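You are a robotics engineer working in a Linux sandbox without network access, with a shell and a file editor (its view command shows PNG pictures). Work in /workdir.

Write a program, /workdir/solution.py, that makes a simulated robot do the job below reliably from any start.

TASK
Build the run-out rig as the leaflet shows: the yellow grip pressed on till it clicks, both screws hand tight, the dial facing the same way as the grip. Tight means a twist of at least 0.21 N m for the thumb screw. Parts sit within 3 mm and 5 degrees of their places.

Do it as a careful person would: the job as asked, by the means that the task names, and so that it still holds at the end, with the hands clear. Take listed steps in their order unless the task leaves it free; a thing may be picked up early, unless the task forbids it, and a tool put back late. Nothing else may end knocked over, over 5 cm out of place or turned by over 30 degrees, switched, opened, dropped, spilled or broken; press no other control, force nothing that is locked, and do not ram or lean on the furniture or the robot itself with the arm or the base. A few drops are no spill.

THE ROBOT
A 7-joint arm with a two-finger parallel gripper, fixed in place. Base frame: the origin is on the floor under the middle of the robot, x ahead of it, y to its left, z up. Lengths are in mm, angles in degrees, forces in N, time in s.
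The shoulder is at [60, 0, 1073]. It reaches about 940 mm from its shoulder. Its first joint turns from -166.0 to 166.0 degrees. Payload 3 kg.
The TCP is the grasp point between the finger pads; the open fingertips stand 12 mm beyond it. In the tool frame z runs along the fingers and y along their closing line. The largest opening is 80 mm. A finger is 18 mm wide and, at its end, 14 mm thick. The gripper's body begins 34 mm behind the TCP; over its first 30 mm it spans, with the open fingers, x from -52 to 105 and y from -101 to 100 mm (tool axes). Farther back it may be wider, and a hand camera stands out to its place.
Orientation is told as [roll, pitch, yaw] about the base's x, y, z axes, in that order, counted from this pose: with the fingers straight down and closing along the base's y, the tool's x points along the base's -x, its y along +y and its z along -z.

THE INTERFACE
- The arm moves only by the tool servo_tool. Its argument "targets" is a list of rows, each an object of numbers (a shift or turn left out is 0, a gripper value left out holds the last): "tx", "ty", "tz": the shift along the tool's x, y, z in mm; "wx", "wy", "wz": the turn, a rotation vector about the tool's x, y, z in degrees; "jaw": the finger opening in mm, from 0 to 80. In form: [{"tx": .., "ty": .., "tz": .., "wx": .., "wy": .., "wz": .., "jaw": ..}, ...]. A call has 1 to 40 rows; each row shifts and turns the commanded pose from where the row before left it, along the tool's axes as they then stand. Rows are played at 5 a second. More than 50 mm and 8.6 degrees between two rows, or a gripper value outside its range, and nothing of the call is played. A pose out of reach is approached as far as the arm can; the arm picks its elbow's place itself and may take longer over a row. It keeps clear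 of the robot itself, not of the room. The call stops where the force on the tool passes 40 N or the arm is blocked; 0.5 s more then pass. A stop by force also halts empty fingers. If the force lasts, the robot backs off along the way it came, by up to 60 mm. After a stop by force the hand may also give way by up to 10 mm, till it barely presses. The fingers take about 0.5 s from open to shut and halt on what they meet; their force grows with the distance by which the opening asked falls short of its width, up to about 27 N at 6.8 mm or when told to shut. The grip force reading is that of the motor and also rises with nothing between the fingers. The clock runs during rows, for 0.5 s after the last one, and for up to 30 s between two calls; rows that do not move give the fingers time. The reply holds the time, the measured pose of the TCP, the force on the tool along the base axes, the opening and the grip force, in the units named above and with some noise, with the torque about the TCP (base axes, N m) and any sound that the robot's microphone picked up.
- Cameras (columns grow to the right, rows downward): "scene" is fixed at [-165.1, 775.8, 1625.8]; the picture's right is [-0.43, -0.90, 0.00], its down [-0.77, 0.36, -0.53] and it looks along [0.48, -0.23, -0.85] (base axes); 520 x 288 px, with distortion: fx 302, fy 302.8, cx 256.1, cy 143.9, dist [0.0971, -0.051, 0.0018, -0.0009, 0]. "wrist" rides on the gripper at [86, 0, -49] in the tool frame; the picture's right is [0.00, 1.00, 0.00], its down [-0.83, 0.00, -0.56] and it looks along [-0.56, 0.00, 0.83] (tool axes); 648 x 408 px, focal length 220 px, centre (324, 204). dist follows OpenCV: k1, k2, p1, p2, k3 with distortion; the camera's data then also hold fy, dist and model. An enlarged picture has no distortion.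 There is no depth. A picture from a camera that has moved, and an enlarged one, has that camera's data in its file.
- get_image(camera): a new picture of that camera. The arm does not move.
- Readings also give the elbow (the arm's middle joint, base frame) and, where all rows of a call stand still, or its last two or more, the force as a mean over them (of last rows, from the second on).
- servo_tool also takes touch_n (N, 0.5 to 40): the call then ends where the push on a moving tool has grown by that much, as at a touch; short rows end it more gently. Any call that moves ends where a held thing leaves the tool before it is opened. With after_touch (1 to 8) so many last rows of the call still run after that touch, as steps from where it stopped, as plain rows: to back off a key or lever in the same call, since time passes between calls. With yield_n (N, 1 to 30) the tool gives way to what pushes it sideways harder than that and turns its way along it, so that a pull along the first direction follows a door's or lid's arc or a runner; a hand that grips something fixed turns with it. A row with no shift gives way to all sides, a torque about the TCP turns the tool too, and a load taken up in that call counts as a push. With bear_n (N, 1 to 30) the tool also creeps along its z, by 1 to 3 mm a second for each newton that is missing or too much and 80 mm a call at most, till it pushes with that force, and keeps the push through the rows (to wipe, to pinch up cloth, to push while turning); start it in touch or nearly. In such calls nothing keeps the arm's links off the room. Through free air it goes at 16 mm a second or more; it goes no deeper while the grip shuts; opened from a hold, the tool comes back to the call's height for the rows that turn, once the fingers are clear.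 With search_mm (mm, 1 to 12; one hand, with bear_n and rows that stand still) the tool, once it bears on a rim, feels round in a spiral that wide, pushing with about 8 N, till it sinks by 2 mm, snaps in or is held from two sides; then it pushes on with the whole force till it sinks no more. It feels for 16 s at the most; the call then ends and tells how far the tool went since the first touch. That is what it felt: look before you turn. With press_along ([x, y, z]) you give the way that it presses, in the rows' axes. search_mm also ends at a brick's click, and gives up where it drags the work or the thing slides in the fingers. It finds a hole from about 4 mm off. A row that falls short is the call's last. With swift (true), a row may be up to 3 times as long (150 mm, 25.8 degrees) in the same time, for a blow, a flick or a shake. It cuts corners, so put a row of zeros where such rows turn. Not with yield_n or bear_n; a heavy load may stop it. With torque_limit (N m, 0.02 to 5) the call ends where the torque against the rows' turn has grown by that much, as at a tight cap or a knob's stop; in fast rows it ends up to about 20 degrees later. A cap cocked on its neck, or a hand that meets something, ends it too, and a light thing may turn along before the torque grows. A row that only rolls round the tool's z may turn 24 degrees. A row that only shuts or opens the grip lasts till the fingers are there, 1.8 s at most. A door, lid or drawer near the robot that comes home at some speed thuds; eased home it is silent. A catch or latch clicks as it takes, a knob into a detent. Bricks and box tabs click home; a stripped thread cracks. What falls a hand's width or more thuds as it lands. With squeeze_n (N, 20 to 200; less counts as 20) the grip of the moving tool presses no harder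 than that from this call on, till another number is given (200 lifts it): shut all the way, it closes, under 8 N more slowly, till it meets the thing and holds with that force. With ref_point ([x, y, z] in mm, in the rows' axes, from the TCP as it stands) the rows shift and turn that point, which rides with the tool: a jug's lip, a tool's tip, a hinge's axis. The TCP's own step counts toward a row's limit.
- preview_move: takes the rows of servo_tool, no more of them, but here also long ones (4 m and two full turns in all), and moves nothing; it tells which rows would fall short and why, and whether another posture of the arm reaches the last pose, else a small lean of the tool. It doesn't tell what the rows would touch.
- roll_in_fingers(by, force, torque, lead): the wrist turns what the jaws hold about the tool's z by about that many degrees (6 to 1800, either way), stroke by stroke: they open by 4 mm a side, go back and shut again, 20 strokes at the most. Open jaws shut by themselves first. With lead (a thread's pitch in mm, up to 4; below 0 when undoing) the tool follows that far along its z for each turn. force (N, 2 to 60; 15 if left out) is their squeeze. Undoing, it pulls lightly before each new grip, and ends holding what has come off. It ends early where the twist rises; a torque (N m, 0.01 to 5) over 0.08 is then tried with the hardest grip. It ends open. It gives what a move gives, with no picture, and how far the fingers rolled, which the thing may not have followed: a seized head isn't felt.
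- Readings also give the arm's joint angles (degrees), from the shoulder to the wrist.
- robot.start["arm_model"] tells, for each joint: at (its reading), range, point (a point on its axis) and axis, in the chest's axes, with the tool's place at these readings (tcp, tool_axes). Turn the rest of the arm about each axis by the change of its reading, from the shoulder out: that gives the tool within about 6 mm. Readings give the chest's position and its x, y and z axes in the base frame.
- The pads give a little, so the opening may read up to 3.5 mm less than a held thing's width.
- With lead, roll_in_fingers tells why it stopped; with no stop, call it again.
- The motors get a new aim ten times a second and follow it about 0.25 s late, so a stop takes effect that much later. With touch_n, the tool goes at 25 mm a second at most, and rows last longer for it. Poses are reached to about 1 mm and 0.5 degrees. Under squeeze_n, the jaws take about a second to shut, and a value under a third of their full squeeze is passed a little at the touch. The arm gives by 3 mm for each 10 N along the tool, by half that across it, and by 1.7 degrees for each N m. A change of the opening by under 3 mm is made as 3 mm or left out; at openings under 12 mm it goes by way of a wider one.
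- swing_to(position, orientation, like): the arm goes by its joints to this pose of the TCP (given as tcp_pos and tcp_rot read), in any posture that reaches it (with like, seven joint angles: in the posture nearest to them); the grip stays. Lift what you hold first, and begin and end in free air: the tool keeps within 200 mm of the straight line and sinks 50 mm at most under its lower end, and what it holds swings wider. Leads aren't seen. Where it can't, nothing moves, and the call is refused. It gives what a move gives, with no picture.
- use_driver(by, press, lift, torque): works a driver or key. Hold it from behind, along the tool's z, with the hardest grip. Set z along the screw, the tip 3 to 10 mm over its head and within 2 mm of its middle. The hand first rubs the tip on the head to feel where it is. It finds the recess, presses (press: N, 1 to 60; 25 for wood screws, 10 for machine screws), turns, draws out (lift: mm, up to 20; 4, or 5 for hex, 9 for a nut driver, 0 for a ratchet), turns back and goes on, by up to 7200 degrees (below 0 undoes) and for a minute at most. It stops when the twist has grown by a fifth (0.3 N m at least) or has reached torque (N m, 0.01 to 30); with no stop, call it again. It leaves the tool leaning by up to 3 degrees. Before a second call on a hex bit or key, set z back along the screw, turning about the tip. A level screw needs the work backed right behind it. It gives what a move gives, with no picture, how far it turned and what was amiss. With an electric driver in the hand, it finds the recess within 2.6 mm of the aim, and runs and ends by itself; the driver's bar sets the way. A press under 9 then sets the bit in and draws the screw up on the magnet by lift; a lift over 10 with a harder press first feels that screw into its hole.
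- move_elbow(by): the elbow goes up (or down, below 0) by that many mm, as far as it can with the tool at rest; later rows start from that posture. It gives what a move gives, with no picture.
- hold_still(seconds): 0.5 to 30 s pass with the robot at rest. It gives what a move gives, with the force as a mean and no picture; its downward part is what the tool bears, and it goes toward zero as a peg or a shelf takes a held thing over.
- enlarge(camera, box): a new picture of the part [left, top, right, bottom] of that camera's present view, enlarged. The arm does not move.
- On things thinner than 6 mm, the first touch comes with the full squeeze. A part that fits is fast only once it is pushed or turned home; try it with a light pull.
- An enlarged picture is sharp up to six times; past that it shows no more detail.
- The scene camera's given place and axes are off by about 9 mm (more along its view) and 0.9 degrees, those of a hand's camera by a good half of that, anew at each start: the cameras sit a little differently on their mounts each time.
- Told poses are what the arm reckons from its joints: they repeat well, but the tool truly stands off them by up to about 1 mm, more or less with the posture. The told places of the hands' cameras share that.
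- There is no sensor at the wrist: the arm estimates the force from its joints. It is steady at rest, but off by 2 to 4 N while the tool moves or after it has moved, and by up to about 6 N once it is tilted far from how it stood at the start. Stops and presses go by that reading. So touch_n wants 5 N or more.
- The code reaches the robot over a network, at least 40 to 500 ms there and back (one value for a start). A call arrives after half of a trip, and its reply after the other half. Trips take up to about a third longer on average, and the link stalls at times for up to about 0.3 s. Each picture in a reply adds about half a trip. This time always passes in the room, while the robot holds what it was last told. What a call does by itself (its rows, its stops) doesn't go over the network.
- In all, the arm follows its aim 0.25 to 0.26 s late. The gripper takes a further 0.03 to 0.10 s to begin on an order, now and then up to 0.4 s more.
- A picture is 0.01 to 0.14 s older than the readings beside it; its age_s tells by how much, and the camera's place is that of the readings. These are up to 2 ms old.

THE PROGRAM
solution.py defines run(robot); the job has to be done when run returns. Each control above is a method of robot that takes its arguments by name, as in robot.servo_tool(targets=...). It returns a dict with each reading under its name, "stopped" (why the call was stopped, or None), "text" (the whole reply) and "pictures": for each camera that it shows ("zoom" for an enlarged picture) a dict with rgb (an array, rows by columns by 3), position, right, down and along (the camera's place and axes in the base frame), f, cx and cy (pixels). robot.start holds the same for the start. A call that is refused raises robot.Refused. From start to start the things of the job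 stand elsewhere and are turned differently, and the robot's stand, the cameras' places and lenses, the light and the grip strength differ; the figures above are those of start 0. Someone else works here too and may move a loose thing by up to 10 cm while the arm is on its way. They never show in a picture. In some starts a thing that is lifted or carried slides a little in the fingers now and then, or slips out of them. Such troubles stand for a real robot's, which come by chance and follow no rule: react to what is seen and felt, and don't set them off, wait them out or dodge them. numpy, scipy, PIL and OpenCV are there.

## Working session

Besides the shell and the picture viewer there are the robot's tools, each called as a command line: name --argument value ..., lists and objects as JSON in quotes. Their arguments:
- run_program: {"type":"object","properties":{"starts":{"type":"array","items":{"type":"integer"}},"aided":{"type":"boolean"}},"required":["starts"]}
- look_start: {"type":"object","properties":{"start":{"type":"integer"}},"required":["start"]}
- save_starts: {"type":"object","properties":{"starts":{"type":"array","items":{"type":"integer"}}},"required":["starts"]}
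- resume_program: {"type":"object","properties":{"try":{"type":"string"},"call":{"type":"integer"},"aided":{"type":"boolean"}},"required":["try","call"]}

Start 0 reads:
clock: 0.0
tcp_pos: [-0.8, 468.1, 997.2]
tcp_rot: [0.0, 0.0, 0.0]
force: [0.0, 0.0, 0.0]
torque: [0.0, 0.0, 0.0]
width: 80.0
grasp_force: 0.0
joint angles: [34.2, -15.5, 62.3, 138.3, 17.9, 50.5, 84.0]
elbow: [-20.7, 33.9, 1388.2]
chest position: [0.1, -0.0, 1073.1]
chest axes: [[1.0, 0.0002, 0.0], [-0.0002, 1.0, 0.0], [0.0, 0.0, 1.0]]
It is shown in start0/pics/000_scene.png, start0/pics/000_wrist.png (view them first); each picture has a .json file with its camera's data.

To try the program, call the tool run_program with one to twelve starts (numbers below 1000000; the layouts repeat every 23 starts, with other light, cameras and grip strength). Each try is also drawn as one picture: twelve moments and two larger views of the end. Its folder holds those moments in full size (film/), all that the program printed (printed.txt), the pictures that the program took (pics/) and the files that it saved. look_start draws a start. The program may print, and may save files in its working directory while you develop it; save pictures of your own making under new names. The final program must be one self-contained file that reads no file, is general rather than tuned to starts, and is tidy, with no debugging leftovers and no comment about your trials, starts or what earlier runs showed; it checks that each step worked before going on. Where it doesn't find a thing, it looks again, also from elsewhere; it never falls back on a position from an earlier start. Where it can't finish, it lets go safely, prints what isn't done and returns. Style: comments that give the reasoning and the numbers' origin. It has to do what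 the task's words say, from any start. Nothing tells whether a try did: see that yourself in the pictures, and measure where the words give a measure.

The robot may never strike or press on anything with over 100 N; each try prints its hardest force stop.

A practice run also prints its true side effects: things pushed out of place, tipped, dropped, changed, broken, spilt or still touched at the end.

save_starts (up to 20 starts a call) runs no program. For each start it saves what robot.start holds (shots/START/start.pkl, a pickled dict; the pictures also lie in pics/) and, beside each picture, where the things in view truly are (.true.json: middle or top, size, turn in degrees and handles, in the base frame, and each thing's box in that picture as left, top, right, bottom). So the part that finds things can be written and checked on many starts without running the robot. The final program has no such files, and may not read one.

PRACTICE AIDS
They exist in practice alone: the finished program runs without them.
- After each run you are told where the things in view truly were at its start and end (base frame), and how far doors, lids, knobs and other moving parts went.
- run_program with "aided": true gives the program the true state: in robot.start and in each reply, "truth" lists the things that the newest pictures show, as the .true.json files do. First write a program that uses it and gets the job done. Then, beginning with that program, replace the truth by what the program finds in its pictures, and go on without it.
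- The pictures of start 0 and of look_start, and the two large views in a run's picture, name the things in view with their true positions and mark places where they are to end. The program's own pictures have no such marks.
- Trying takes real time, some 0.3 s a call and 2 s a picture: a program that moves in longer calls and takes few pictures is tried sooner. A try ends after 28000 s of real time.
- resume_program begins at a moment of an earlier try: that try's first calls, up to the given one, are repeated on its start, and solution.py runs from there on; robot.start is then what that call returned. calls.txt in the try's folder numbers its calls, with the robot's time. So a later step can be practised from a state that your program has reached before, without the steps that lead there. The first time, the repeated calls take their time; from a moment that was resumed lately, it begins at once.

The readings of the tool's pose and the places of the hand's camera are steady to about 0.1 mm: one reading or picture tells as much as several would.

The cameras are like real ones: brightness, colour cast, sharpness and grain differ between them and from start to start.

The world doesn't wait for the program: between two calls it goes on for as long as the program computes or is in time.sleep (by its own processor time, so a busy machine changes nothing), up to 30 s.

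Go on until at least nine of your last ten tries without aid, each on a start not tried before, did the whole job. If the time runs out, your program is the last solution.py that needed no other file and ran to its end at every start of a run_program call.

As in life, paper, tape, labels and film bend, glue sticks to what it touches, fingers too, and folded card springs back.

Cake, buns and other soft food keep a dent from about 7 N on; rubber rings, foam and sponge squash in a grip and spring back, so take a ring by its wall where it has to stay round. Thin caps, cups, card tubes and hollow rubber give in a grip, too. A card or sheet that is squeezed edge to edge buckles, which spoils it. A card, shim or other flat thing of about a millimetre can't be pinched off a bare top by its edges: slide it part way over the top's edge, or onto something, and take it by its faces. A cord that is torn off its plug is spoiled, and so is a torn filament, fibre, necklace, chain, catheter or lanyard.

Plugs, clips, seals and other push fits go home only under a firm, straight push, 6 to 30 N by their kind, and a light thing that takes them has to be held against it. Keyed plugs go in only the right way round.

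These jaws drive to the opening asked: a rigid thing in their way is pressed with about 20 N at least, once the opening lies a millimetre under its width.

```bash
cd /workdir; ls -laR . | head -50; cat start0/pics/*.json; nproc; free -g; python3 -c "import cv2, scipy, numpy; print(cv2.__version__, scipy.__version__, numpy.__version__)"
```

```text
.:
total 16
drwxr-xr-x  4 agent agent 4096 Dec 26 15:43 .
drwxr-xr-x 22 root  root  4096 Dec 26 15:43 ..
drwxr-xr-x  2 agent agent 4096 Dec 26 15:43 pics
drwxr-xr-x  3 agent agent 4096 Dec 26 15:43 start0

./pics:
total 8
drwxr-xr-x 2 agent agent 4096 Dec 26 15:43 .
drwxr-xr-x 4 agent agent 4096 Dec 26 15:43 ..

./start0:
total 12
drwxr-xr-x 3 agent agent 4096 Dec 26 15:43 .
drwxr-xr-x 4 agent agent 4096 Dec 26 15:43 ..
drwxr-xr-x 2 agent agent 4096 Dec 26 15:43 pics

./start0/pics:
total 640
drwxr-xr-x 2 agent agent   4096 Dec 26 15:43 .
drwxr-xr-x 3 agent agent   4096 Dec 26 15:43 ..
-rw-r--r-- 1 agent agent    274 Jan  1  1970 000_scene.json
-rw-r--r-- 1 agent agent 202372 Jan  1  1970 000_scene.png
-rw-r--r-- 1 agent agent    192 Jan  1  1970 000_wrist.json
-rw-r--r-- 1 agent agent 430699 Jan  1  1970 000_wrist.png
{"position": [-165.1, 775.8, 1625.8], "right": [-0.428, -0.9038, 0.0], "down": [-0.7677, 0.3636, -0.5278], "along": [0.477, -0.2259, -0.8494], "f": 302.0, "cx": 256.1, "cy": 143.9, "fy": 302.8, "dist": [0.0971, -0.051, 0.0018, -0.0009, 0], "model": "radial", "age_s": 0.021}{"position": [-86.6, 468.6, 1045.4], "right": [-0.0005, 1.0, -0.0004], "down": [0.8268, 0.0005, 0.5625], "along": [0.5625, -0.0, -0.8268], "f": 220.3, "cx": 324.0, "cy": 204.0, "age_s": 0.045}2
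               total        used        free      shared  buff/cache   available
Mem:               3           0           3           0           0           3
Swap:              0           0           0
4.12.0 1.16.1 2.3.5
```

View /workdir/start0/pics/000_scene.png

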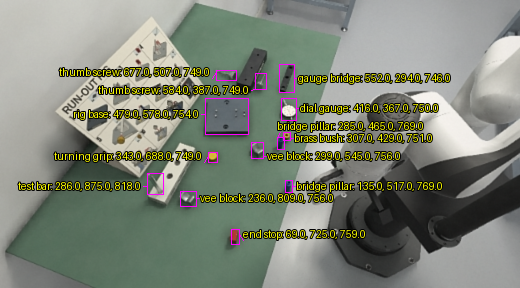

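View /workdir/start0/pics/000_wrist.png

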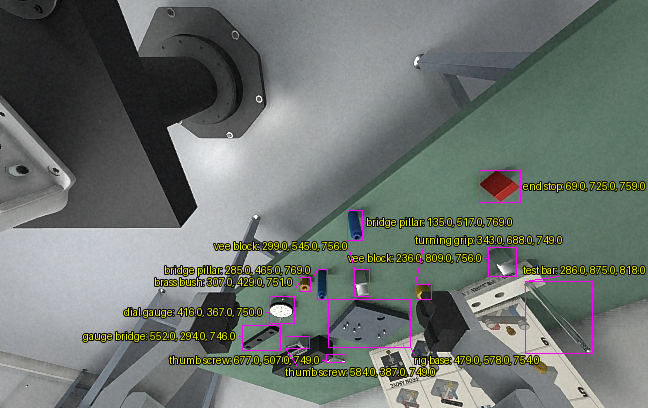

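save_starts --starts '[0,1,2,3,4,5,6,7,8,9,10,11]'

```text
shots/0: start.pkl, pics/000_scene.true.json, pics/000_wrist.true.json
shots/1: start.pkl, pics/000_scene.true.json, pics/000_wrist.true.json
shots/2: start.pkl, pics/000_scene.true.json, pics/000_wrist.true.json
shots/3: start.pkl, pics/000_scene.true.json, pics/000_wrist.true.json
shots/4: start.pkl, pics/000_scene.true.json, pics/000_wrist.true.json
shots/5: start.pkl, pics/000_scene.true.json, pics/000_wrist.true.json
shots/6: start.pkl, pics/000_scene.true.json, pics/000_wrist.true.json
shots/7: start.pkl, pics/000_scene.true.json, pics/000_wrist.true.json
shots/8: start.pkl, pics/000_scene.true.json, pics/000_wrist.true.json
shots/9: start.pkl, pics/000_scene.true.json, pics/000_wrist.true.json
shots/10: start.pkl, pics/000_scene.true.json, pics/000_wrist.true.json
shots/11: start.pkl, pics/000_scene.true.json, pics/000_wrist.true.json
```

look_start --start 1

```text
clock: 0.0
tcp_pos: [393.4, 132.5, 1077.6]
tcp_rot: [-0.1, 0.0, -0.1]
force: [0.0, 0.0, 0.0]
torque: [0.0, 0.0, 0.0]
width: 79.9
grasp_force: 0.0
joint angles: [22.2, -34.3, -0.5, 150.6, -0.4, 63.8, 22.1]
elbow: [-42.1, -41.8, 1381.0]
chest position: [0.0, -0.1, 1073.1]
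chest axes: [[1.0, 0.0002, 0.0], [-0.0002, 1.0, 0.0], [0.0, 0.0, 1.0]]
pictures: runs/002_start1/pics/000_scene.png, runs/002_start1/pics/000_wrist.png
```

```bash
cd /workdir; cat shots/0/pics/000_scene.true.json; echo; python3 -c "
import pickle
d=pickle.load(open('shots/0/start.pkl','rb'))
for k,v in d.items():
    if k!='pictures': print(k, v)
for k,v in d['pictures'].items():
    print(k,{a:(b if a!='rgb' else b.shape) for a,b in v.items()})
"
```

```text
{"time_s": 0.0, "things": [{"name": "rig base", "centre": [479.0, 578.0, 754.0], "size": [150.0, 150.0, 29.0], "yaw": 156.0, "tilt": 0, "foot_top_z": [740.0, 769.0], "box": [205, 98, 248, 134]}, {"name": "vee block", "centre": [236.0, 809.0, 756.0], "size": [40.0, 22.0, 33.0], "yaw": -143.0, "tilt": 0, "foot_top_z": [740.0, 773.0], "box": [180, 191, 196, 206]}, {"name": "vee block", "centre": [299.0, 545.0, 756.0], "size": [40.0, 22.0, 33.0], "yaw": -167.0, "tilt": 0, "foot_top_z": [740.0, 773.0], "box": [251, 142, 263, 158]}, {"name": "end stop", "centre": [69.0, 725.0, 759.0], "size": [30.0, 16.0, 38.0], "yaw": -34.0, "tilt": 0, "foot_top_z": [740.0, 778.0], "box": [231, 229, 239, 244]}, {"name": "test bar", "centre": [286.0, 875.0, 818.0], "size": [12.0, 12.0, 148.0], "yaw": -46.0, "tilt": 0, "foot_top_z": [744.0, 892.0], "box": [147, 173, 163, 194]}, {"name": "bridge pillar", "centre": [135.0, 517.0, 769.0], "size": [18.0, 18.0, 59.0], "yaw": -151.0, "tilt": 0, "foot_top_z": [740.0, 799.0], "box": [285, 180, 292, 192]}, {"name": "bridge pillar", "centre": [285.0, 465.0, 769.0], "size": [18.0, 18.0, 59.0], "yaw": 123.0, "tilt": 0, "foot_top_z": [740.0, 799.0], "box": [277, 137, 284, 149]}, {"name": "gauge bridge", "centre": [552.0, 294.0, 746.0], "size": [140.0, 26.0, 12.0], "yaw": 136.0, "tilt": 0, "foot_top_z":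 [740.0, 752.0], "box": [279, 64, 294, 92]}, {"name": "brass bush", "centre": [307.0, 429.0, 751.0], "size": [22.0, 22.0, 23.0], "yaw": -70.0, "tilt": 0, "foot_top_z": [740.0, 763.0], "box": [283, 132, 290, 140]}, {"name": "dial gauge", "centre": [416.0, 367.0, 750.0], "size": [56.0, 20.0, 106.0], "yaw": 80.0, "tilt": 90, "foot_top_z": [740.0, 759.0], "box": [281, 98, 296, 120]}, {"name": "turning grip", "centre": [343.0, 688.0, 749.0], "size": [30.0, 30.0, 18.0], "yaw": 160.0, "tilt": 0, "foot_top_z": [740.0, 758.0], "box": [208, 152, 217, 162]}, {"name": "thumb screw", "centre": [677.0, 507.0, 749.0], "size": [28.0, 28.0, 90.0], "yaw": 120.0, "tilt": 82, "foot_top_z": [723.0, 775.0], "box": [216, 70, 236, 80]}, {"name": "thumb screw", "centre": [584.0, 387.0, 749.0], "size": [28.0, 28.0, 90.0], "yaw": -63.0, "tilt": 82, "foot_top_z": [728.0, 770.0], "box": [255, 73, 266, 89]}]}
stopped None
text clock: 0.0
tcp_pos: [-0.8, 468.1, 997.2]
tcp_rot: [0.0, 0.0, 0.0]
force: [0.0, 0.0, 0.0]
torque: [0.0, 0.0, 0.0]
width: 80.0
grasp_force: 0.0
joint angles: [34.2, -15.5, 62.3, 138.3, 17.9, 50.5, 84.0]
elbow: [-20.7, 33.9, 1388.2]
chest position: [0.1, -0.0, 1073.1]
chest axes: [[1.0, 0.0002, 0.0], [-0.0002, 1.0, 0.0], [0.0, 0.0, 1.0]]
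clock 0.0
tcp_pos [-0.8, 468.1, 997.2]
tcp_rot [0.0, 0.0, 0.0]
force [0.0, 0.0, 0.0]
torque [0.0, 0.0, 0.0]
width 80.0
grasp_force 0.0
joint angles [34.2, -15.5, 62.3, 138.3, 17.9, 50.5, 84.0]
elbow [-20.7, 33.9, 1388.2]
chest position [0.1, -0.0, 1073.1]
chest axes [[1.0, 0.0002, 0.0], [-0.0002, 1.0, 0.0], [0.0, 0.0, 1.0]]
arm_model {'at': [34.22, -15.53, 62.31, 138.26, 17.88, 50.5, 84.03], 'range': [[-164.0, 164.0], [-99.0, 99.0], [-164.0, 164.0], [6.0, 174.0], [-164.0, 164.0], [-33.0, 179.0], [-209.0, 119.0]], 'point': [[60.0, 0.0, 0.0], [60.0, 0.0, 0.0], [-10.0, -47.6, 304.5], [-20.5, 33.6, 314.7], [-9.8, 380.6, 131.1], [-9.8, 380.6, 131.1], [-0.7, 468.1, 24.1]], 'axis': [[0.0, 0.0, 1.0], [-0.5624, 0.8269, 0.0], [-0.2214, -0.1506, 0.9635], [-0.9668, -0.0956, -0.2371], [0.0801, 0.7675, -0.636], [-0.9946, 0.1037, -0.0002], [0.0002, 0.0001, -1.0]], 'slides': [False, False, False, False, False, False, False], 'tcp': [-0.6, 468.2, -75.9], 'tool_axes': [[-1.0, -0.0003, -0.0002], [-0.0003, 1.0, 0.0001], [0.0002, 0.0001, -1.0]]}
scene {'position': array([-165.1,  775.8, 1625.8]), 'right': array([-0.428 , -0.9038,  0.    ]), 'down': array([-0.7677,  0.3636, -0.5278]), 'along': array([ 0.477 , -0.2259, -0.8494]), 'f': 302.0, 'cx': 256.1, 'cy': 143.9, 'fy': 302.8, 'dist': array([ 0.0971, -0.051 ,  0.0018, -0.0009,  0.    ]), 'model': 'radial', 'age_s': 0.021, 'rgb': (288, 520, 3)}
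wrist {'position': array([ -86.6,  468.6, 1045.4]), 'right': array([-5.e-04,  1.e+00, -4.e-04]), 'down': array([8.268e-01, 5.000e-04, 5.625e-01]), 'along': array([ 0.5625, -0.    , -0.8268]), 'f': 220.3, 'cx': 324.0, 'cy': 204.0, 'age_s': 0.045, 'rgb': (408, 648, 3)}
```

View /workdir/runs/002_start1/pics/000_scene.png

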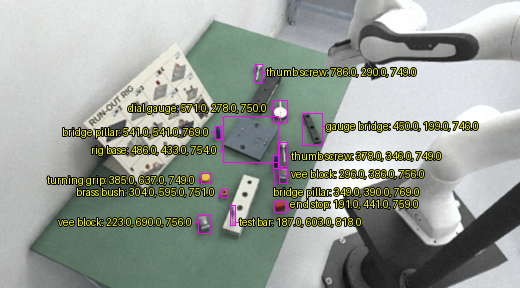

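View /workdir/runs/002_start1/pics/000_wrist.png

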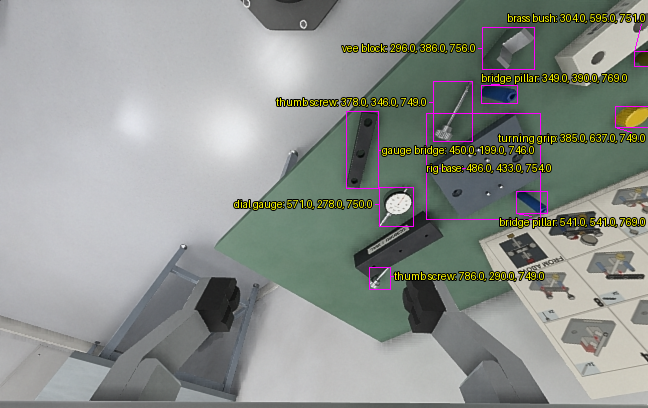

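```bash
cd /workdir; cat > solution.py <<'EOF'
import numpy as np
def run(robot):
    r = robot.enlarge(camera="scene", box=[55, 10, 215, 170])
    print(r["text"])
    print({k:(v if k!='rgb' else v.shape) for k,v in r["pictures"]["zoom"].items()})
    r = robot.enlarge(camera="scene", box=[190, 40, 310, 160])
    print({k:(v if k!='rgb' else v.shape) for k,v in r["pictures"]["zoom"].items()})
    r = robot.enlarge(camera="scene", box=[130, 130, 250, 250])
    r = robot.enlarge(camera="scene", box=[60, 60, 140, 140])
    print({k:(v if k!='rgb' else v.shape) for k,v in r["pictures"]["zoom"].items()})
    r = robot.enlarge(camera="scene", box=[0, 0, 520, 288])
    print({k:(v if k!='rgb' else v.shape) for k,v in r["pictures"]["zoom"].items()})
    r = robot.enlarge(camera="wrist", box=[0, 0, 648, 408])
    print({k:(v if k!='rgb' else v.shape) for k,v in r["pictures"]["zoom"].items()})
    r = robot.servo_tool(targets=[{"tz":-10}])
    print(r["text"]); print(r.keys()); print(r["pictures"].keys())
    print(dir(robot))
EOF
python3 - <<'EOF'
import json,pickle
for s in range(12):
    d=json.load(open(f'/workdir/shots/{s}/pics/000_scene.true.json'))
    p=pickle.load(open(f'/workdir/shots/{s}/start.pkl','rb'))
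    print(s,p['tcp_pos'],p['tcp_rot'],p['chest position'],p['pictures']['scene']['position'],p['pictures']['scene']['f'],p['pictures']['wrist']['f'])
    print('   ',' | '.join(f"{t['name'][:9]} {[int(x) for x in t['centre']]} {t['yaw']:.0f}" for t in d['things']))
EOF
```

```text
0 [-0.8, 468.1, 997.2] [0.0, 0.0, 0.0] [0.1, -0.0, 1073.1] [-165.1  775.8 1625.8] 302.0 220.3
    rig base [479, 578, 754] 156 | vee block [236, 809, 756] -143 | vee block [299, 545, 756] -167 | end stop [69, 725, 759] -34 | test bar [286, 875, 818] -46 | bridge pi [135, 517, 769] -151 | bridge pi [285, 465, 769] 123 | gauge bri [552, 294, 746] 136 | brass bus [307, 429, 751] -70 | dial gaug [416, 367, 750] 80 | turning g [343, 688, 749] 160 | thumb scr [677, 507, 749] 120 | thumb scr [584, 387, 749] -63
1 [393.4, 132.5, 1077.6] [-0.1, 0.0, -0.1] [0.0, -0.1, 1073.1] [-285.2  705.8 1898.4] 378.4 220.3
    rig base [486, 433, 754] 132 | vee block [296, 386, 756] -30 | vee block [223, 690, 756] 1 | end stop [191, 441, 759] -95 | test bar [187, 603, 818] -39 | bridge pi [349, 390, 769] -145 | bridge pi [541, 541, 769] 148 | gauge bri [450, 199, 746] -7 | brass bus [304, 595, 751] 2 | dial gaug [571, 278, 750] 68 | turning g [385, 637, 749] 20 | thumb scr [378, 346, 749] -118 | thumb scr [786, 290, 749] 81
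2 [282.3, 464.2, 1053.3] [0.0, 0.0, 0.0] [0.0, 0.1, 1072.8] [ 593.2 -548.4 1575.2] 378.4 220.3
    rig base [406, 513, 754] 131 | vee block [102, 579, 756] 35 | vee block [51, 545, 756] 4 | end stop [144, 516, 759] 171 | test bar [173, 684, 818] -35 | bridge pi [4, 519, 769] -152 | bridge pi [254, 452, 769] -102 | gauge bri [189, 370, 746] -56 | brass bus [196, 803, 751] 73 | dial gaug [424, 194, 750] 98 | turning g [336, 391, 749] -52 | thumb scr [373, 664, 749] -96 | thumb scr [466, 330, 749] -132 | pillar bl [234, 641, 755] -35 | dial bloc [567, 334, 761] -45 | leaflet [580, 707, 873] -47
3 [477.6, 39.1, 1016.0] [0.0, 0.1, 0.1] [0.0, 0.1, 1073.1] [ 352.9  638.6 1590.2] 257.0 220.3
    rig base [474, 87, 754] 1 | vee block [386, -58, 756] -37 | vee block [323, 303, 756] 165 | end stop [649, 323, 759] -169 | test bar [566, 369, 818] -102 | bridge pi [404, 462, 769] -79 | bridge pi [464, 351, 769] 158 | gauge bri [390, -117, 746] -6 | brass bus [419, 380, 751] -49 | dial gaug [663, -232, 750] 69 | turning g [348, 96, 749] -168 | thumb scr [606, 32, 749] 159 | thumb scr [625, -279, 749] -127 | dial bloc [537, -215, 761] -90 | leaflet [800, 97, 873] -95 | pillar bl [551, 295, 755] -102
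4 [-75.6, 460.4, 1002.8] [0.0, 0.0, 0.0] [0.1, 0.0, 1073.0] [ 247.8  -20.7 1666.3] 335.5 220.3
    rig base [215, 526, 754] -146 | vee block [359, 341, 756] -20 | vee block [-149, 719, 756] -21 | end stop [32, 599, 759] -123 | test bar [47, 797, 818] -45 | bridge pi [216, 718, 769] -18 | bridge pi [18, 658, 769] 91 | gauge bri [69, 480, 746] 141 | brass bus [348, 607, 751] -155 | dial gaug [609, 405, 750] -54 | turning g [176, 770, 749] 58 | thumb scr [230, 268, 749] -45 | thumb scr [433, 469, 749] 15 | pillar bl [100, 744, 755] -45
5 [439.1, 206.9, 1014.3] [0.0, -0.1, 0.0] [0.1, 0.1, 1072.9] [ 240.2 -726.7 1826.5] 378.4 220.3
    rig base [500, 183, 754] 178 | vee block [510, 384, 756] 168 | vee block [572, 341, 756] 80 | end stop [741, 254, 759] 128 | test bar [722, 491, 818] -108 | bridge pi [592, 468, 769] -16 | bridge pi [489, 532, 769] -44 | gauge bri [450, -157, 746] -75 | brass bus [372, 460, 751] 28 | dial gaug [676, 148, 750] -66 | turning g [668, 233, 749] 168 | thumb scr [473, 13, 749] 28 | thumb scr [580, -278, 749] -97 | pillar bl [700, 420, 755] -108
6 [142.6, 509.1, 1076.9] [0.1, 0.0, 0.0] [-0.1, -0.2, 1072.9] [ 587.1 -367.6 1863.7] 378.4 220.3
    rig base [395, 460, 754] -135 | vee block [218, 534, 756] 147 | vee block [42, 541, 756] -16 | end stop [246, 399, 759] -61 | test bar [275, 740, 818] -55 | bridge pi [511, 518, 769] -117 | bridge pi [564, 477, 769] 124 | gauge bri [534, 103, 746] 95 | brass bus [159, 596, 751] -133 | dial gaug [674, 231, 750] -48 | turning g [414, 278, 749] 120 | thumb scr [528, 336, 749] 180 | thumb scr [354, 189, 749] 138 | pillar bl [318, 679, 755] -55
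7 [326.2, 381.8, 1073.3] [0.0, 0.0, 0.0] [-0.0, -0.1, 1073.0] [-268.2  745.4 1516. ] 282.7 220.3
    rig base [389, 421, 754] -70 | vee block [294, 521, 756] -26 | vee block [69, 641, 756] -85 | end stop [351, 607, 759] 38 | test bar [206, 751, 818] -35 | bridge pi [384, 752, 769] 179 | bridge pi [69, 778, 769] 173 | gauge bri [518, 279, 746] -20 | brass bus [502, 536, 751] 22 | dial gaug [707, 471, 750] 48 | turning g [205, 843, 749] 149 | thumb scr [623, 339, 749] -45 | thumb scr [428, 640, 749] 29 | dial bloc [638, 405, 761] -45
8 [142.7, 523.1, 1087.8] [0.1, 0.0, 0.0] [0.1, -0.2, 1072.9] [-471.8  291.3 1446.3] 378.4 220.3
    rig base [368, 431, 754] 63 | vee block [87, 527, 756] 123 | vee block [391, 619, 756] -41 | end stop [141, 637, 759] -10 | test bar [161, 731, 818] -23 | bridge pi [44, 782, 769] 41 | bridge pi [180, 418, 769] -147 | gauge bri [499, 214, 746] -75 | brass bus [59, 476, 751] -44 | dial gaug [672, 252, 750] -165 | turning g [172, 577, 749] 22 | thumb scr [294, 280, 749] -92 | thumb scr [620, 394, 749] 114 | pillar bl [231, 702, 755] -23
9 [497.3, 176.1, 1029.1] [0.0, 0.0, 0.1] [0.1, -0.1, 1073.0] [-415.1  524.3 1441.8] 287.1 220.3
    rig base [444, 554, 754] 31 | vee block [78, 685, 756] -25 | vee block [140, 522, 756] 80 | end stop [191, 560, 759] 155 | test bar [192, 735, 818] -28 | bridge pi [265, 432, 769] -80 | bridge pi [322, 475, 749] -161 | gauge bri [357, 377, 746] 120 | brass bus [411, 711, 751] 179 | dial gaug [505, 301, 750] -126 | turning g [-48, 683, 749] -6 | thumb scr [453, 198, 749] 85 | thumb scr [695, 375, 749] -56 | dial bloc [602, 369, 761] -45
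10 [524.7, 129.4, 997.2] [0.0, 0.0, 0.0] [-0.1, -0.1, 1072.9] [-288.7  508.8 1480.4] 310.2 220.3
    rig base [527, 533, 754] -142 | vee block [348, 552, 756] -12 | vee block [185, 730, 756] 141 | end stop [140, 700, 759] 83 | test bar [316, 721, 818] -46 | bridge pi [435, 740, 769] -146 | bridge pi [257, 825, 769] -110 | gauge bri [360, 385, 746] 132 | brass bus [443, 397, 751] 111 | dial gaug [726, 399, 750] -117 | turning g [317, 625, 749] -48 | thumb scr [552, 299, 749] -113 | thumb scr [639, 152, 749] -159 | dial bloc [709, 334, 761] -45
11 [465.6, 213.9, 1088.5] [0.0, 0.0, 0.0] [-0.0, 0.1, 1073.1] [-565.9  504.8 1669.2] 378.4 220.3
    rig base [352, 370, 754] 130 | vee block [173, 507, 756] 76 | vee block [57, 537, 756] 155 | end stop [306, 523, 759] 172 | test bar [273, 688, 818] -55 | bridge pi [143, 627, 769] -117 | bridge pi [372, 679, 769] 160 | gauge bri [661, 54, 746] -133 | brass bus [271, 564, 751] -119 | dial gaug [533, 289, 750] 134 | turning g [226, 317, 749] -42 | thumb scr [642, 403, 749] 64 | thumb scr [511, 79, 749] -42 | dial bloc [673, 228, 761] -45
```

run_program --starts '[0]'

```text
start 0: the program ran to its end; ended at 2 s after 7 calls; force stops 0; side effects: none; picture: runs/003_start0/film.png
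truly, at the start (base frame, mm): rig base middle [479.0, 578.0, 754.0], turned 156.0 degrees; vee block middle [236.0, 809.0, 756.0], turned -143.0 degrees; vee block middle [299.0, 545.0, 756.0], turned -167.0 degrees; end stop middle [69.0, 725.0, 759.0], turned -34.0 degrees; test bar middle [286.0, 875.0, 818.0], turned -46.0 degrees; bridge pillar middle [135.0, 517.0, 769.0], turned -151.0 degrees; bridge pillar middle [285.0, 465.0, 769.0], turned 123.0 degrees; gauge bridge middle [552.0, 294.0, 746.0], turned 136.0 degrees; brass bush middle [307.0, 429.0, 751.0], turned -70.0 degrees; dial gauge middle [416.0, 367.0, 750.0], turned 80.0 degrees; turning grip middle [343.0, 688.0, 749.0], turned 160.0 degrees; thumb screw middle [677.0, 507.0, 749.0], turned 120.0 degrees; thumb screw middle [584.0, 387.0, 749.0], turned -63.0 degrees
truly, at the end (base frame, mm): rig base middle [479.0, 578.0, 754.0], turned 156.0 degrees; vee block middle [236.0, 809.0, 756.0], turned -143.0 degrees; vee block middle [299.0, 545.0, 756.0], turned -167.0 degrees; end stop middle [69.0, 725.0, 759.0], turned -34.0 degrees; test bar middle [286.0, 875.0, 818.0], turned -46.0 degrees; bridge pillar middle [135.0, 517.0, 769.0], turned -151.0 degrees; bridge pillar middle [285.0, 465.0, 769.0], turned 123.0 degrees; gauge bridge middle [552.0, 294.0, 746.0], turned 136.0 degrees; brass bush middle [307.0, 429.0, 751.0], turned -70.0 degrees; dial gauge middle [416.0, 367.0, 750.0], turned 80.0 degrees; turning grip middle [343.0, 688.0, 749.0], turned 160.0 degrees; thumb screw middle [677.0, 507.0, 749.0], turned 120.0 degrees; thumb screw middle [584.0, 387.0, 749.0], turned -63.0 degrees
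1.84 times; it has an f, cx and cy of its own
{'position': array([-165.1,  775.8, 1625.8]), 'right': array([-0.428 , -0.9038,  0.    ]), 'down': array([-0.7677,  0.3636, -0.5278]), 'along': array([ 0.477 , -0.2259, -0.8494]), 'f': 554.2, 'cx': 468.4, 'cy': 241.2, 'age_s': 0.021, 'rgb': (289, 520, 3)}
{'position': array([-165.1,  775.8, 1625.8]), 'right': array([-0.428 , -0.9038,  0.    ]), 'down': array([-0.7677,  0.3636, -0.5278]), 'along': array([ 0.477 , -0.2259, -0.8494]), 'f': 734.3, 'cx': 274.4, 'cy': 249.7, 'age_s': 0.024, 'rgb': (289, 520, 3)}
{'position': array([-165.1,  775.8, 1625.8]), 'right': array([-0.428 , -0.9038,  0.    ]), 'down': array([-0.7677,  0.3636, -0.5278]), 'along': array([ 0.477 , -0.2259, -0.8494]), 'f': 1113.9, 'cx': 820.4, 'cy': 303.3, 'age_s': 0.021, 'rgb': (289, 520, 3)}
{'position': array([-165.1,  775.8, 1625.8]), 'right': array([-0.428 , -0.9038,  0.    ]), 'down': array([-0.7677,  0.3636, -0.5278]), 'along': array([ 0.477 , -0.2259, -0.8494]), 'f': 309.4, 'cx': 258.3, 'cy': 144.6, 'age_s': 0.027, 'rgb': (289, 520, 3)}
{'position': array([ -86.5,  468.6, 1045.4]), 'right': array([-3.e-04,  1.e+00, -4.e-04]), 'down': array([8.268e-01, 4.000e-04, 5.625e-01]), 'along': array([ 5.625e-01, -1.000e-04, -8.268e-01]), 'f': 220.3, 'cx': 324.0, 'cy': 204.0, 'age_s': 0.022, 'rgb': (408, 648, 3)}
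clock: 2.4
tcp_pos: [-1.3, 468.6, 1007.6]
tcp_rot: [0.0, 0.0, 0.0]
force: [-0.4, 0.0, -1.0]
torque: [0.11, -0.13, -0.05]
width: 80.0
grasp_force: 0.2
joint angles: [35.0, -16.9, 61.1, 137.5, 18.7, 52.4, 83.4]
elbow: [-25.1, 28.1, 1386.9]
joints allow a turn about the tool's z of: [40.0, -300.0]
chest position: [0.1, -0.0, 1073.1]
chest axes: [[1.0, 0.0, 0.0], [0.0, 1.0, 0.0], [0.0, 0.0, 1.0]]
dict_keys(['stopped', 'text', 'clock', 'tcp_pos', 'tcp_rot', 'force', 'torque', 'width', 'grasp_force', 'joint angles', 'elbow', "joints allow a turn about the tool's z of", 'chest position', 'chest axes', 'pictures'])
dict_keys([])
['Refused', '__class__', '__delattr__', '__dict__', '__dir__', '__doc__', '__eq__', '__firstlineno__', '__format__', '__ge__', '__getattr__', '__getattribute__', '__getstate__', '__gt__', '__hash__', '__init__', '__init_subclass__', '__le__', '__lt__', '__module__', '__ne__', '__new__', '__reduce__', '__reduce_ex__', '__repr__', '__setattr__', '__sizeof__', '__static_attributes__', '__str__', '__subclasshook__', '__weakref__', '_answer', '_n', 'start']
```

```bash
cd /workdir; ls runs/003_start0 runs/003_start0/*/; cat runs/003_start0/calls.txt; head -c 1500 runs/003_start0/printed.txt; cat shots/2/pics/000_scene.true.json | python3 -c "
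import json,sys
for t in json.load(sys.stdin)['things'][-3:]: print(t)"; cat shots/9/pics/000_scene.true.json | python3 -c "
import json,sys
for t in json.load(sys.stdin)['things'][5:7]: print(t)"
```

```text
runs/003_start0:
calls.txt
film
film.png
pics
printed.txt
solution.py

runs/003_start0/film/:
00_0s.png
01_0s.png
02_0s.png
03_0s.png
04_0s.png
05_0s.png
06_2s.png
07_2s.png
08_2s.png
09_2s.png
10_2s.png
11_2s.png

runs/003_start0/pics/:
000_scene.json
000_scene.png
000_wrist.json
000_wrist.png
001_zoom.json
001_zoom.png
002_zoom.json
002_zoom.png
003_zoom.json
003_zoom.png
004_zoom.json
004_zoom.png
005_zoom.json
005_zoom.png
006_zoom.json
006_zoom.png
1 0.1 s enlarge
2 0.4 s enlarge
3 0.6 s enlarge
4 0.9 s enlarge
5 1.1 s enlarge
6 1.4 s enlarge
7 2.4 s servo_tool
1.84 times; it has an f, cx and cy of its own
{'position': array([-165.1,  775.8, 1625.8]), 'right': array([-0.428 , -0.9038,  0.    ]), 'down': array([-0.7677,  0.3636, -0.5278]), 'along': array([ 0.477 , -0.2259, -0.8494]), 'f': 554.2, 'cx': 468.4, 'cy': 241.2, 'age_s': 0.021, 'rgb': (289, 520, 3)}
{'position': array([-165.1,  775.8, 1625.8]), 'right': array([-0.428 , -0.9038,  0.    ]), 'down': array([-0.7677,  0.3636, -0.5278]), 'along': array([ 0.477 , -0.2259, -0.8494]), 'f': 734.3, 'cx': 274.4, 'cy': 249.7, 'age_s': 0.024, 'rgb': (289, 520, 3)}
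{'position': array([-165.1,  775.8, 1625.8]), 'right': array([-0.428 , -0.9038,  0.    ]), 'down': array([-0.7677,  0.3636, -0.5278]), 'along': array([ 0.477 , -0.2259, -0.8494]), 'f': 1113.9, 'cx': 820.4, 'cy': 303.3, 'age_s': 0.021, 'rgb': (289, 520, 3)}
{'position': array([-165.1,  775.8, 1625.8]), 'right': array([-0.428 , -0.9038,  0.    ]), 'down': array([-0.7677,  0.3636, -0.5278]), 'along': array([ 0.477 , -0.2259, -0.8494]), 'f': 309.4, 'cx': 258.3, 'cy': 144.6, 'age_s': 0.027, 'rgb': (289, 520, 3)}
{'position': array([ -86.5,  468.6, 1045.4]), 'right': array([-3.e-04,  1.e+00, -4.e-04]), 'down': array([8.268e-01, 4.000e-04, 5.625e-01]), 'along': array([ 5.625e-01, -1.000e-04, -8.268e-01]), 'f': 220.3, 'cx': 324.0, 'cy': 204.0, 'age_s': 0.022, 'rgb': (408, 648, 3)}
clock: 2.4
tcp_pos: [-1.3, 468.6, 1007.6]
tcp_rot: [0.0, 0.0, 0.0]
force: [-0.4, 0.0, -1.0]
torque: [0.11, -0.13, -0.05]
width: 80.0
grasp_force: 0.2
joint an{'name': 'pillar block', 'centre': [234.0, 641.0, 755.0], 'size': [200.0, 56.0, 30.0], 'yaw': -35.0, 'tilt': 0, 'foot_top_z': [740.0, 770.0], 'box': [236, 110, 279, 142]}
{'name': 'dial block', 'centre': [567.0, 334.0, 761.0], 'size': [200.0, 56.0, 42.0], 'yaw': -45.0, 'tilt': 0, 'foot_top_z': [740.0, 782.0], 'box': [306, 169, 363, 225]}
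{'name': 'leaflet', 'centre': [580.0, 707.0, 873.0], 'size': [420.0, 193.0, 265.0], 'yaw': -47.0, 'tilt': 0, 'foot_top_z': [740.0, 1005.0], 'box': [298, 44, 421, 174]}
{'name': 'bridge pillar', 'centre': [265.0, 432.0, 769.0], 'size': [18.0, 18.0, 59.0], 'yaw': -80.0, 'tilt': 0, 'foot_top_z': [740.0, 799.0], 'box': [265, 143, 270, 158]}
{'name': 'bridge pillar', 'centre': [322.0, 475.0, 749.0], 'size': [18.0, 18.0, 59.0], 'yaw': -161.0, 'tilt': 90, 'foot_top_z': [738.0, 760.0], 'box': [245, 140, 262, 148]}
```

View /workdir/runs/003_start0/film.png

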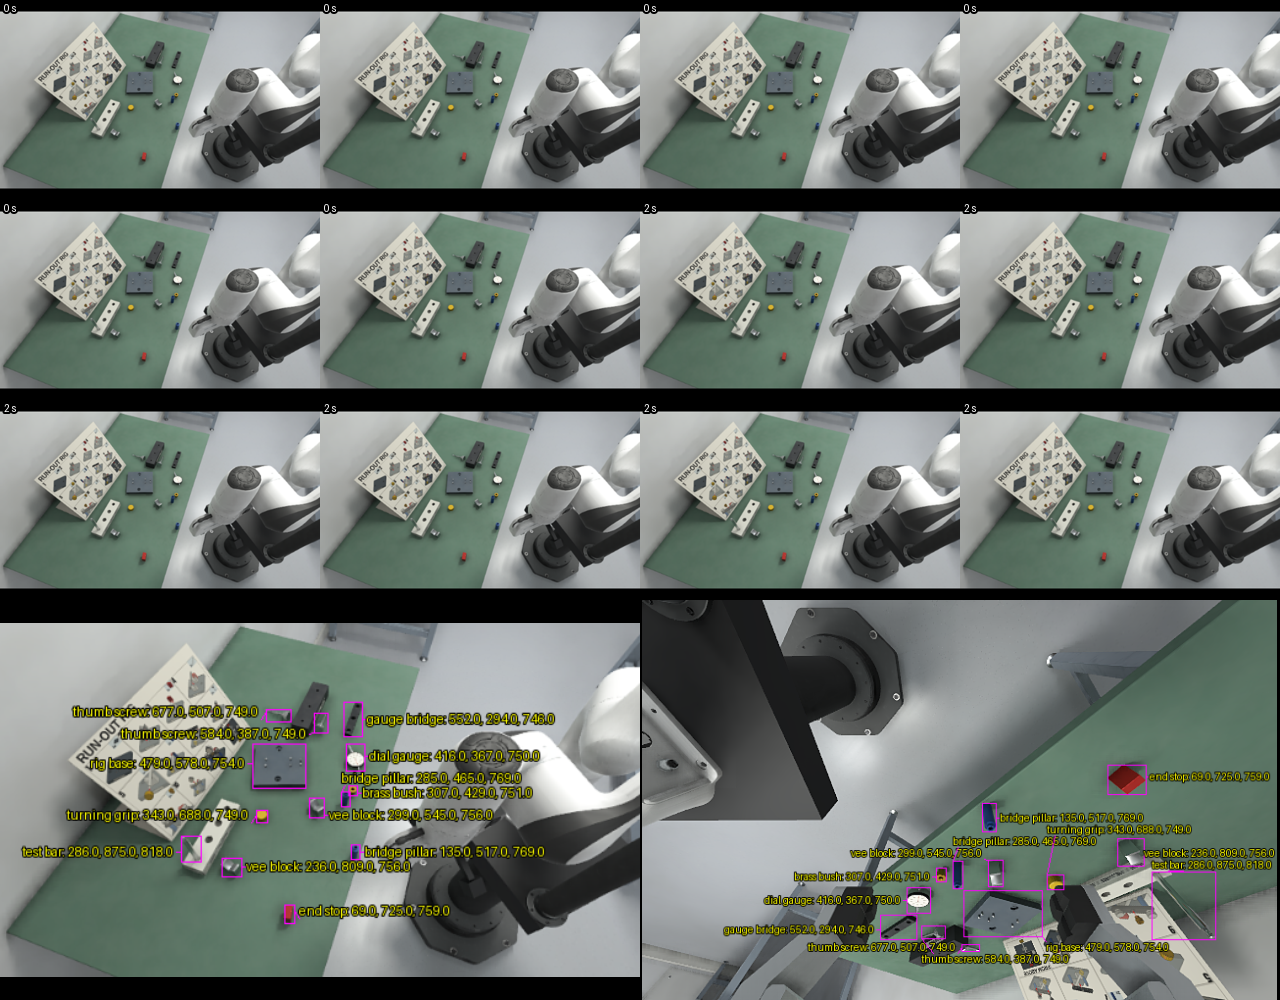

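```bash
mkdir -p /workdir/dev; cd /workdir; cat > dev/lib0.py <<'EOF'
import numpy as np, cv2, pickle
from scipy.spatial.transform import Rotation as Rot
R0 = np.diag([-1.,1.,-1.])
def rpy2R(rpy): return Rot.from_euler('xyz', rpy, degrees=True).as_matrix() @ R0
def R2rpy(R): return Rot.from_matrix(R @ R0.T).as_euler('xyz', degrees=True)
def Rz(a): return Rot.from_euler('z', a, degrees=True).as_matrix()
def Ry(a): return Rot.from_euler('y', a, degrees=True).as_matrix()
def Rx(a): return Rot.from_euler('x', a, degrees=True).as_matrix()
def down(yaw, pitch=0): return Rz(yaw) @ Ry(pitch) @ R0
class Arm:
    def __init__(s, robot):
        s.r = robot; s.take(robot.start); s.n=0
    def take(s, rep):
        s.rep = rep; s.p = np.array(rep['tcp_pos'], float); s.R = rpy2R(rep['tcp_rot']); return rep
    def rows(s, p0, R0_, p1, R1, step=40., ang=8.):
        rv = Rot.from_matrix(R0_.T @ R1).as_rotvec(degrees=True)
        n = int(max(1, np.ceil(np.linalg.norm(p1-p0)/step), np.ceil(np.linalg.norm(rv)/ang)))
        out=[]; R=R0_.copy(); dR = Rot.from_rotvec(rv/n, degrees=True).as_matrix()
        for i in range(n):
            t = R.T @ ((p1-p0)/n); w = rv/n
            out.append(dict(tx=t[0],ty=t[1],tz=t[2],wx=w[0],wy=w[1],wz=w[2])); R = R @ dR
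        return [{k:float(v) for k,v in r.items()} for r in out]
    def move(s, p, R=None, jaw=None, step=40., **kw):
        R = s.R if R is None else R
        rows = s.rows(s.p, s.R, np.array(p,float), R, step)
        if jaw is not None: rows[0]['jaw']=jaw
        for i in range(0,len(rows),40):
            rep = s.take(s.r.servo_tool(targets=rows[i:i+40], **kw))
        print('move', np.round(p,1), '->', s.p, rep['tcp_rot'], 'F',rep['force'], 'w',rep['width'], rep['stopped'])
        return rep
    def jaw(s,w,**kw):
        rep=s.take(s.r.servo_tool(targets=[dict(jaw=w)],**kw)); print('jaw',w,rep['width'],rep['grasp_force'],s.p,rep['force'],rep['stopped']); return rep
    def img(s):
        return s.r.get_image(camera='wrist')['pictures']['wrist']
    def zoom(s, box):
        return s.r.enlarge(camera='wrist', box=[int(round(b)) for b in box])['pictures']['zoom']
    def zoom_at(s, cam, P, mag):
        u,v = project(cam, np.array(P,float)); w=648/mag/2; h=408/mag/2
        u=np.clip(u,w,648-w); v=np.clip(v,h,408-h)
        return s.zoom([u-w,v-h,u+w,v+h])
def project(c, P):
    d = np.asarray(P,float)-c['position']; z = d@c['along']
    return np.stack([c['cx']+c['f']*(d@c['right'])/z, c['cy']+c['f']*(d@c['down'])/z],-1)
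CAM_P=np.array([86.,0,-49]); CAM_A=np.array([-.5625,0,.8268])
def look_pose(P, R, dist):
    cam = np.array(P,float) - dist*(R@CAM_A)
    return cam - R@CAM_P
EOF
cat dev/lib0.py > solution.py; cat >> solution.py <<'EOF'
def run(robot):
    a=Arm(robot)
    R=down(-5,-20)
    a.move(look_pose([800,97,900],R,330),R)
    c=a.img()
    ex=Rz(-5)@np.array([0,1.,0]); up=Rz(-5)@np.array([0.58,0,0.81])
    for j in (1,0,-1):
        for i in (1,0,-1):
            a.zoom_at(c,np.array([800,97,873])+ex*i*135+up*j*100,5)
EOF
```

```text
(no output)
```

run_program --starts '[3]'

```text
start 3: the program ran to its end; ended at 7 s after 11 calls; force stops 0; side effects: none; picture: runs/004_start3/film.png
truly, at the start (base frame, mm): rig base middle [474.0, 87.0, 754.0], turned 1.0 degrees; vee block middle [386.0, -58.0, 756.0], turned -37.0 degrees; vee block middle [323.0, 303.0, 756.0], turned 165.0 degrees; end stop middle [649.0, 323.0, 759.0], turned -169.0 degrees; test bar middle [566.0, 369.0, 818.0], turned -102.0 degrees; bridge pillar middle [404.0, 462.0, 769.0], turned -79.0 degrees; bridge pillar middle [464.0, 351.0, 769.0], turned 158.0 degrees; gauge bridge middle [390.0, -117.0, 746.0], turned -6.0 degrees; brass bush middle [419.0, 380.0, 751.0], turned -49.0 degrees; dial gauge middle [663.0, -232.0, 750.0], turned 69.0 degrees; turning grip middle [348.0, 96.0, 749.0], turned -168.0 degrees; thumb screw middle [606.0, 32.0, 749.0], turned 159.0 degrees; thumb screw middle [625.0, -279.0, 749.0], turned -127.0 degrees; dial block middle [537.0, -215.0, 761.0], turned -90.0 degrees; leaflet middle [800.0, 97.0, 873.0], turned -95.0 degrees; pillar block middle [551.0, 295.0, 755.0], turned -102.0 degrees
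truly, at the end (base frame, mm): rig base middle [474.0, 87.0, 754.0], turned 1.0 degrees; vee block middle [386.0, -58.0, 756.0], turned -37.0 degrees; vee block middle [323.0, 303.0, 756.0], turned 165.0 degrees; end stop middle [649.0, 323.0, 759.0], turned -169.0 degrees; test bar middle [566.0, 369.0, 818.0], turned -102.0 degrees; bridge pillar middle [404.0, 462.0, 769.0], turned -79.0 degrees; bridge pillar middle [464.0, 351.0, 769.0], turned 158.0 degrees; gauge bridge middle [390.0, -117.0, 746.0], turned -6.0 degrees; brass bush middle [419.0, 380.0, 751.0], turned -49.0 degrees; dial gauge middle [663.0, -232.0, 750.0], turned 69.0 degrees; turning grip middle [348.0, 96.0, 749.0], turned -168.0 degrees; thumb screw middle [606.0, 32.0, 749.0], turned 159.0 degrees; thumb screw middle [625.0, -279.0, 749.0], turned -127.0 degrees; leaflet middle [800.0, 97.0, 873.0], turned -95.0 degrees; pillar block middle [551.0, 295.0, 755.0], turned -102.0 degrees
move [ 630.5  111.8 1076.3] -> [ 630.9  112.9 1077. ] [0.0, -19.9, -4.9] F [-0.5, -1.0, 0.3] w 80.0 None
```

```bash
cd /workdir; cat > dev/mont.py <<'EOF'
import sys, cv2, numpy as np
# usage: mont.py out cols scale [rot] files...
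out=sys.argv[1]; cols=int(sys.argv[2]); sc=float(sys.argv[3]); fs=sys.argv[4:]
rot=False
if fs[0]=='rot': rot=True; fs=fs[1:]
ims=[]
for f in fs:
    im=cv2.imread(f)
    if im is None: continue
    if rot: im=im[::-1,::-1].copy()
    im=cv2.resize(im,None,fx=sc,fy=sc,interpolation=cv2.INTER_AREA if sc<1 else cv2.INTER_CUBIC)
    cv2.putText(im,f.split('/')[-1][:-4],(2,11),cv2.FONT_HERSHEY_SIMPLEX,0.4,(0,255,255),1)
    ims.append(im)
H=max(i.shape[0] for i in ims); W=max(i.shape[1] for i in ims)
rows=(len(ims)+cols-1)//cols
M=np.zeros((rows*H,cols*W,3),np.uint8)
for k,im in enumerate(ims):
    M[k//cols*H:k//cols*H+im.shape[0],k%cols*W:k%cols*W+im.shape[1]]=im
cv2.imwrite(out,M)
EOF
ls runs/004_start3/pics/*.png; python3 dev/mont.py pics/m.png 3 1 rot runs/004_start3/pics/0{03,04,05,06,07,08,09,10,11}_zoom.png
```

```text
runs/004_start3/pics/000_scene.png
runs/004_start3/pics/000_wrist.png
runs/004_start3/pics/002_wrist.png
runs/004_start3/pics/003_zoom.png
runs/004_start3/pics/004_zoom.png
runs/004_start3/pics/005_zoom.png
runs/004_start3/pics/006_zoom.png
runs/004_start3/pics/007_zoom.png
runs/004_start3/pics/008_zoom.png
runs/004_start3/pics/010_zoom.png
runs/004_start3/pics/011_zoom.png
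runs/004_start3/pics/012_zoom.png[ WARN:0@0.062] global loadsave.cpp:275 findDecoder imread_('runs/004_start3/pics/009_zoom.png'): can't open/read file: check file path/integrity
```

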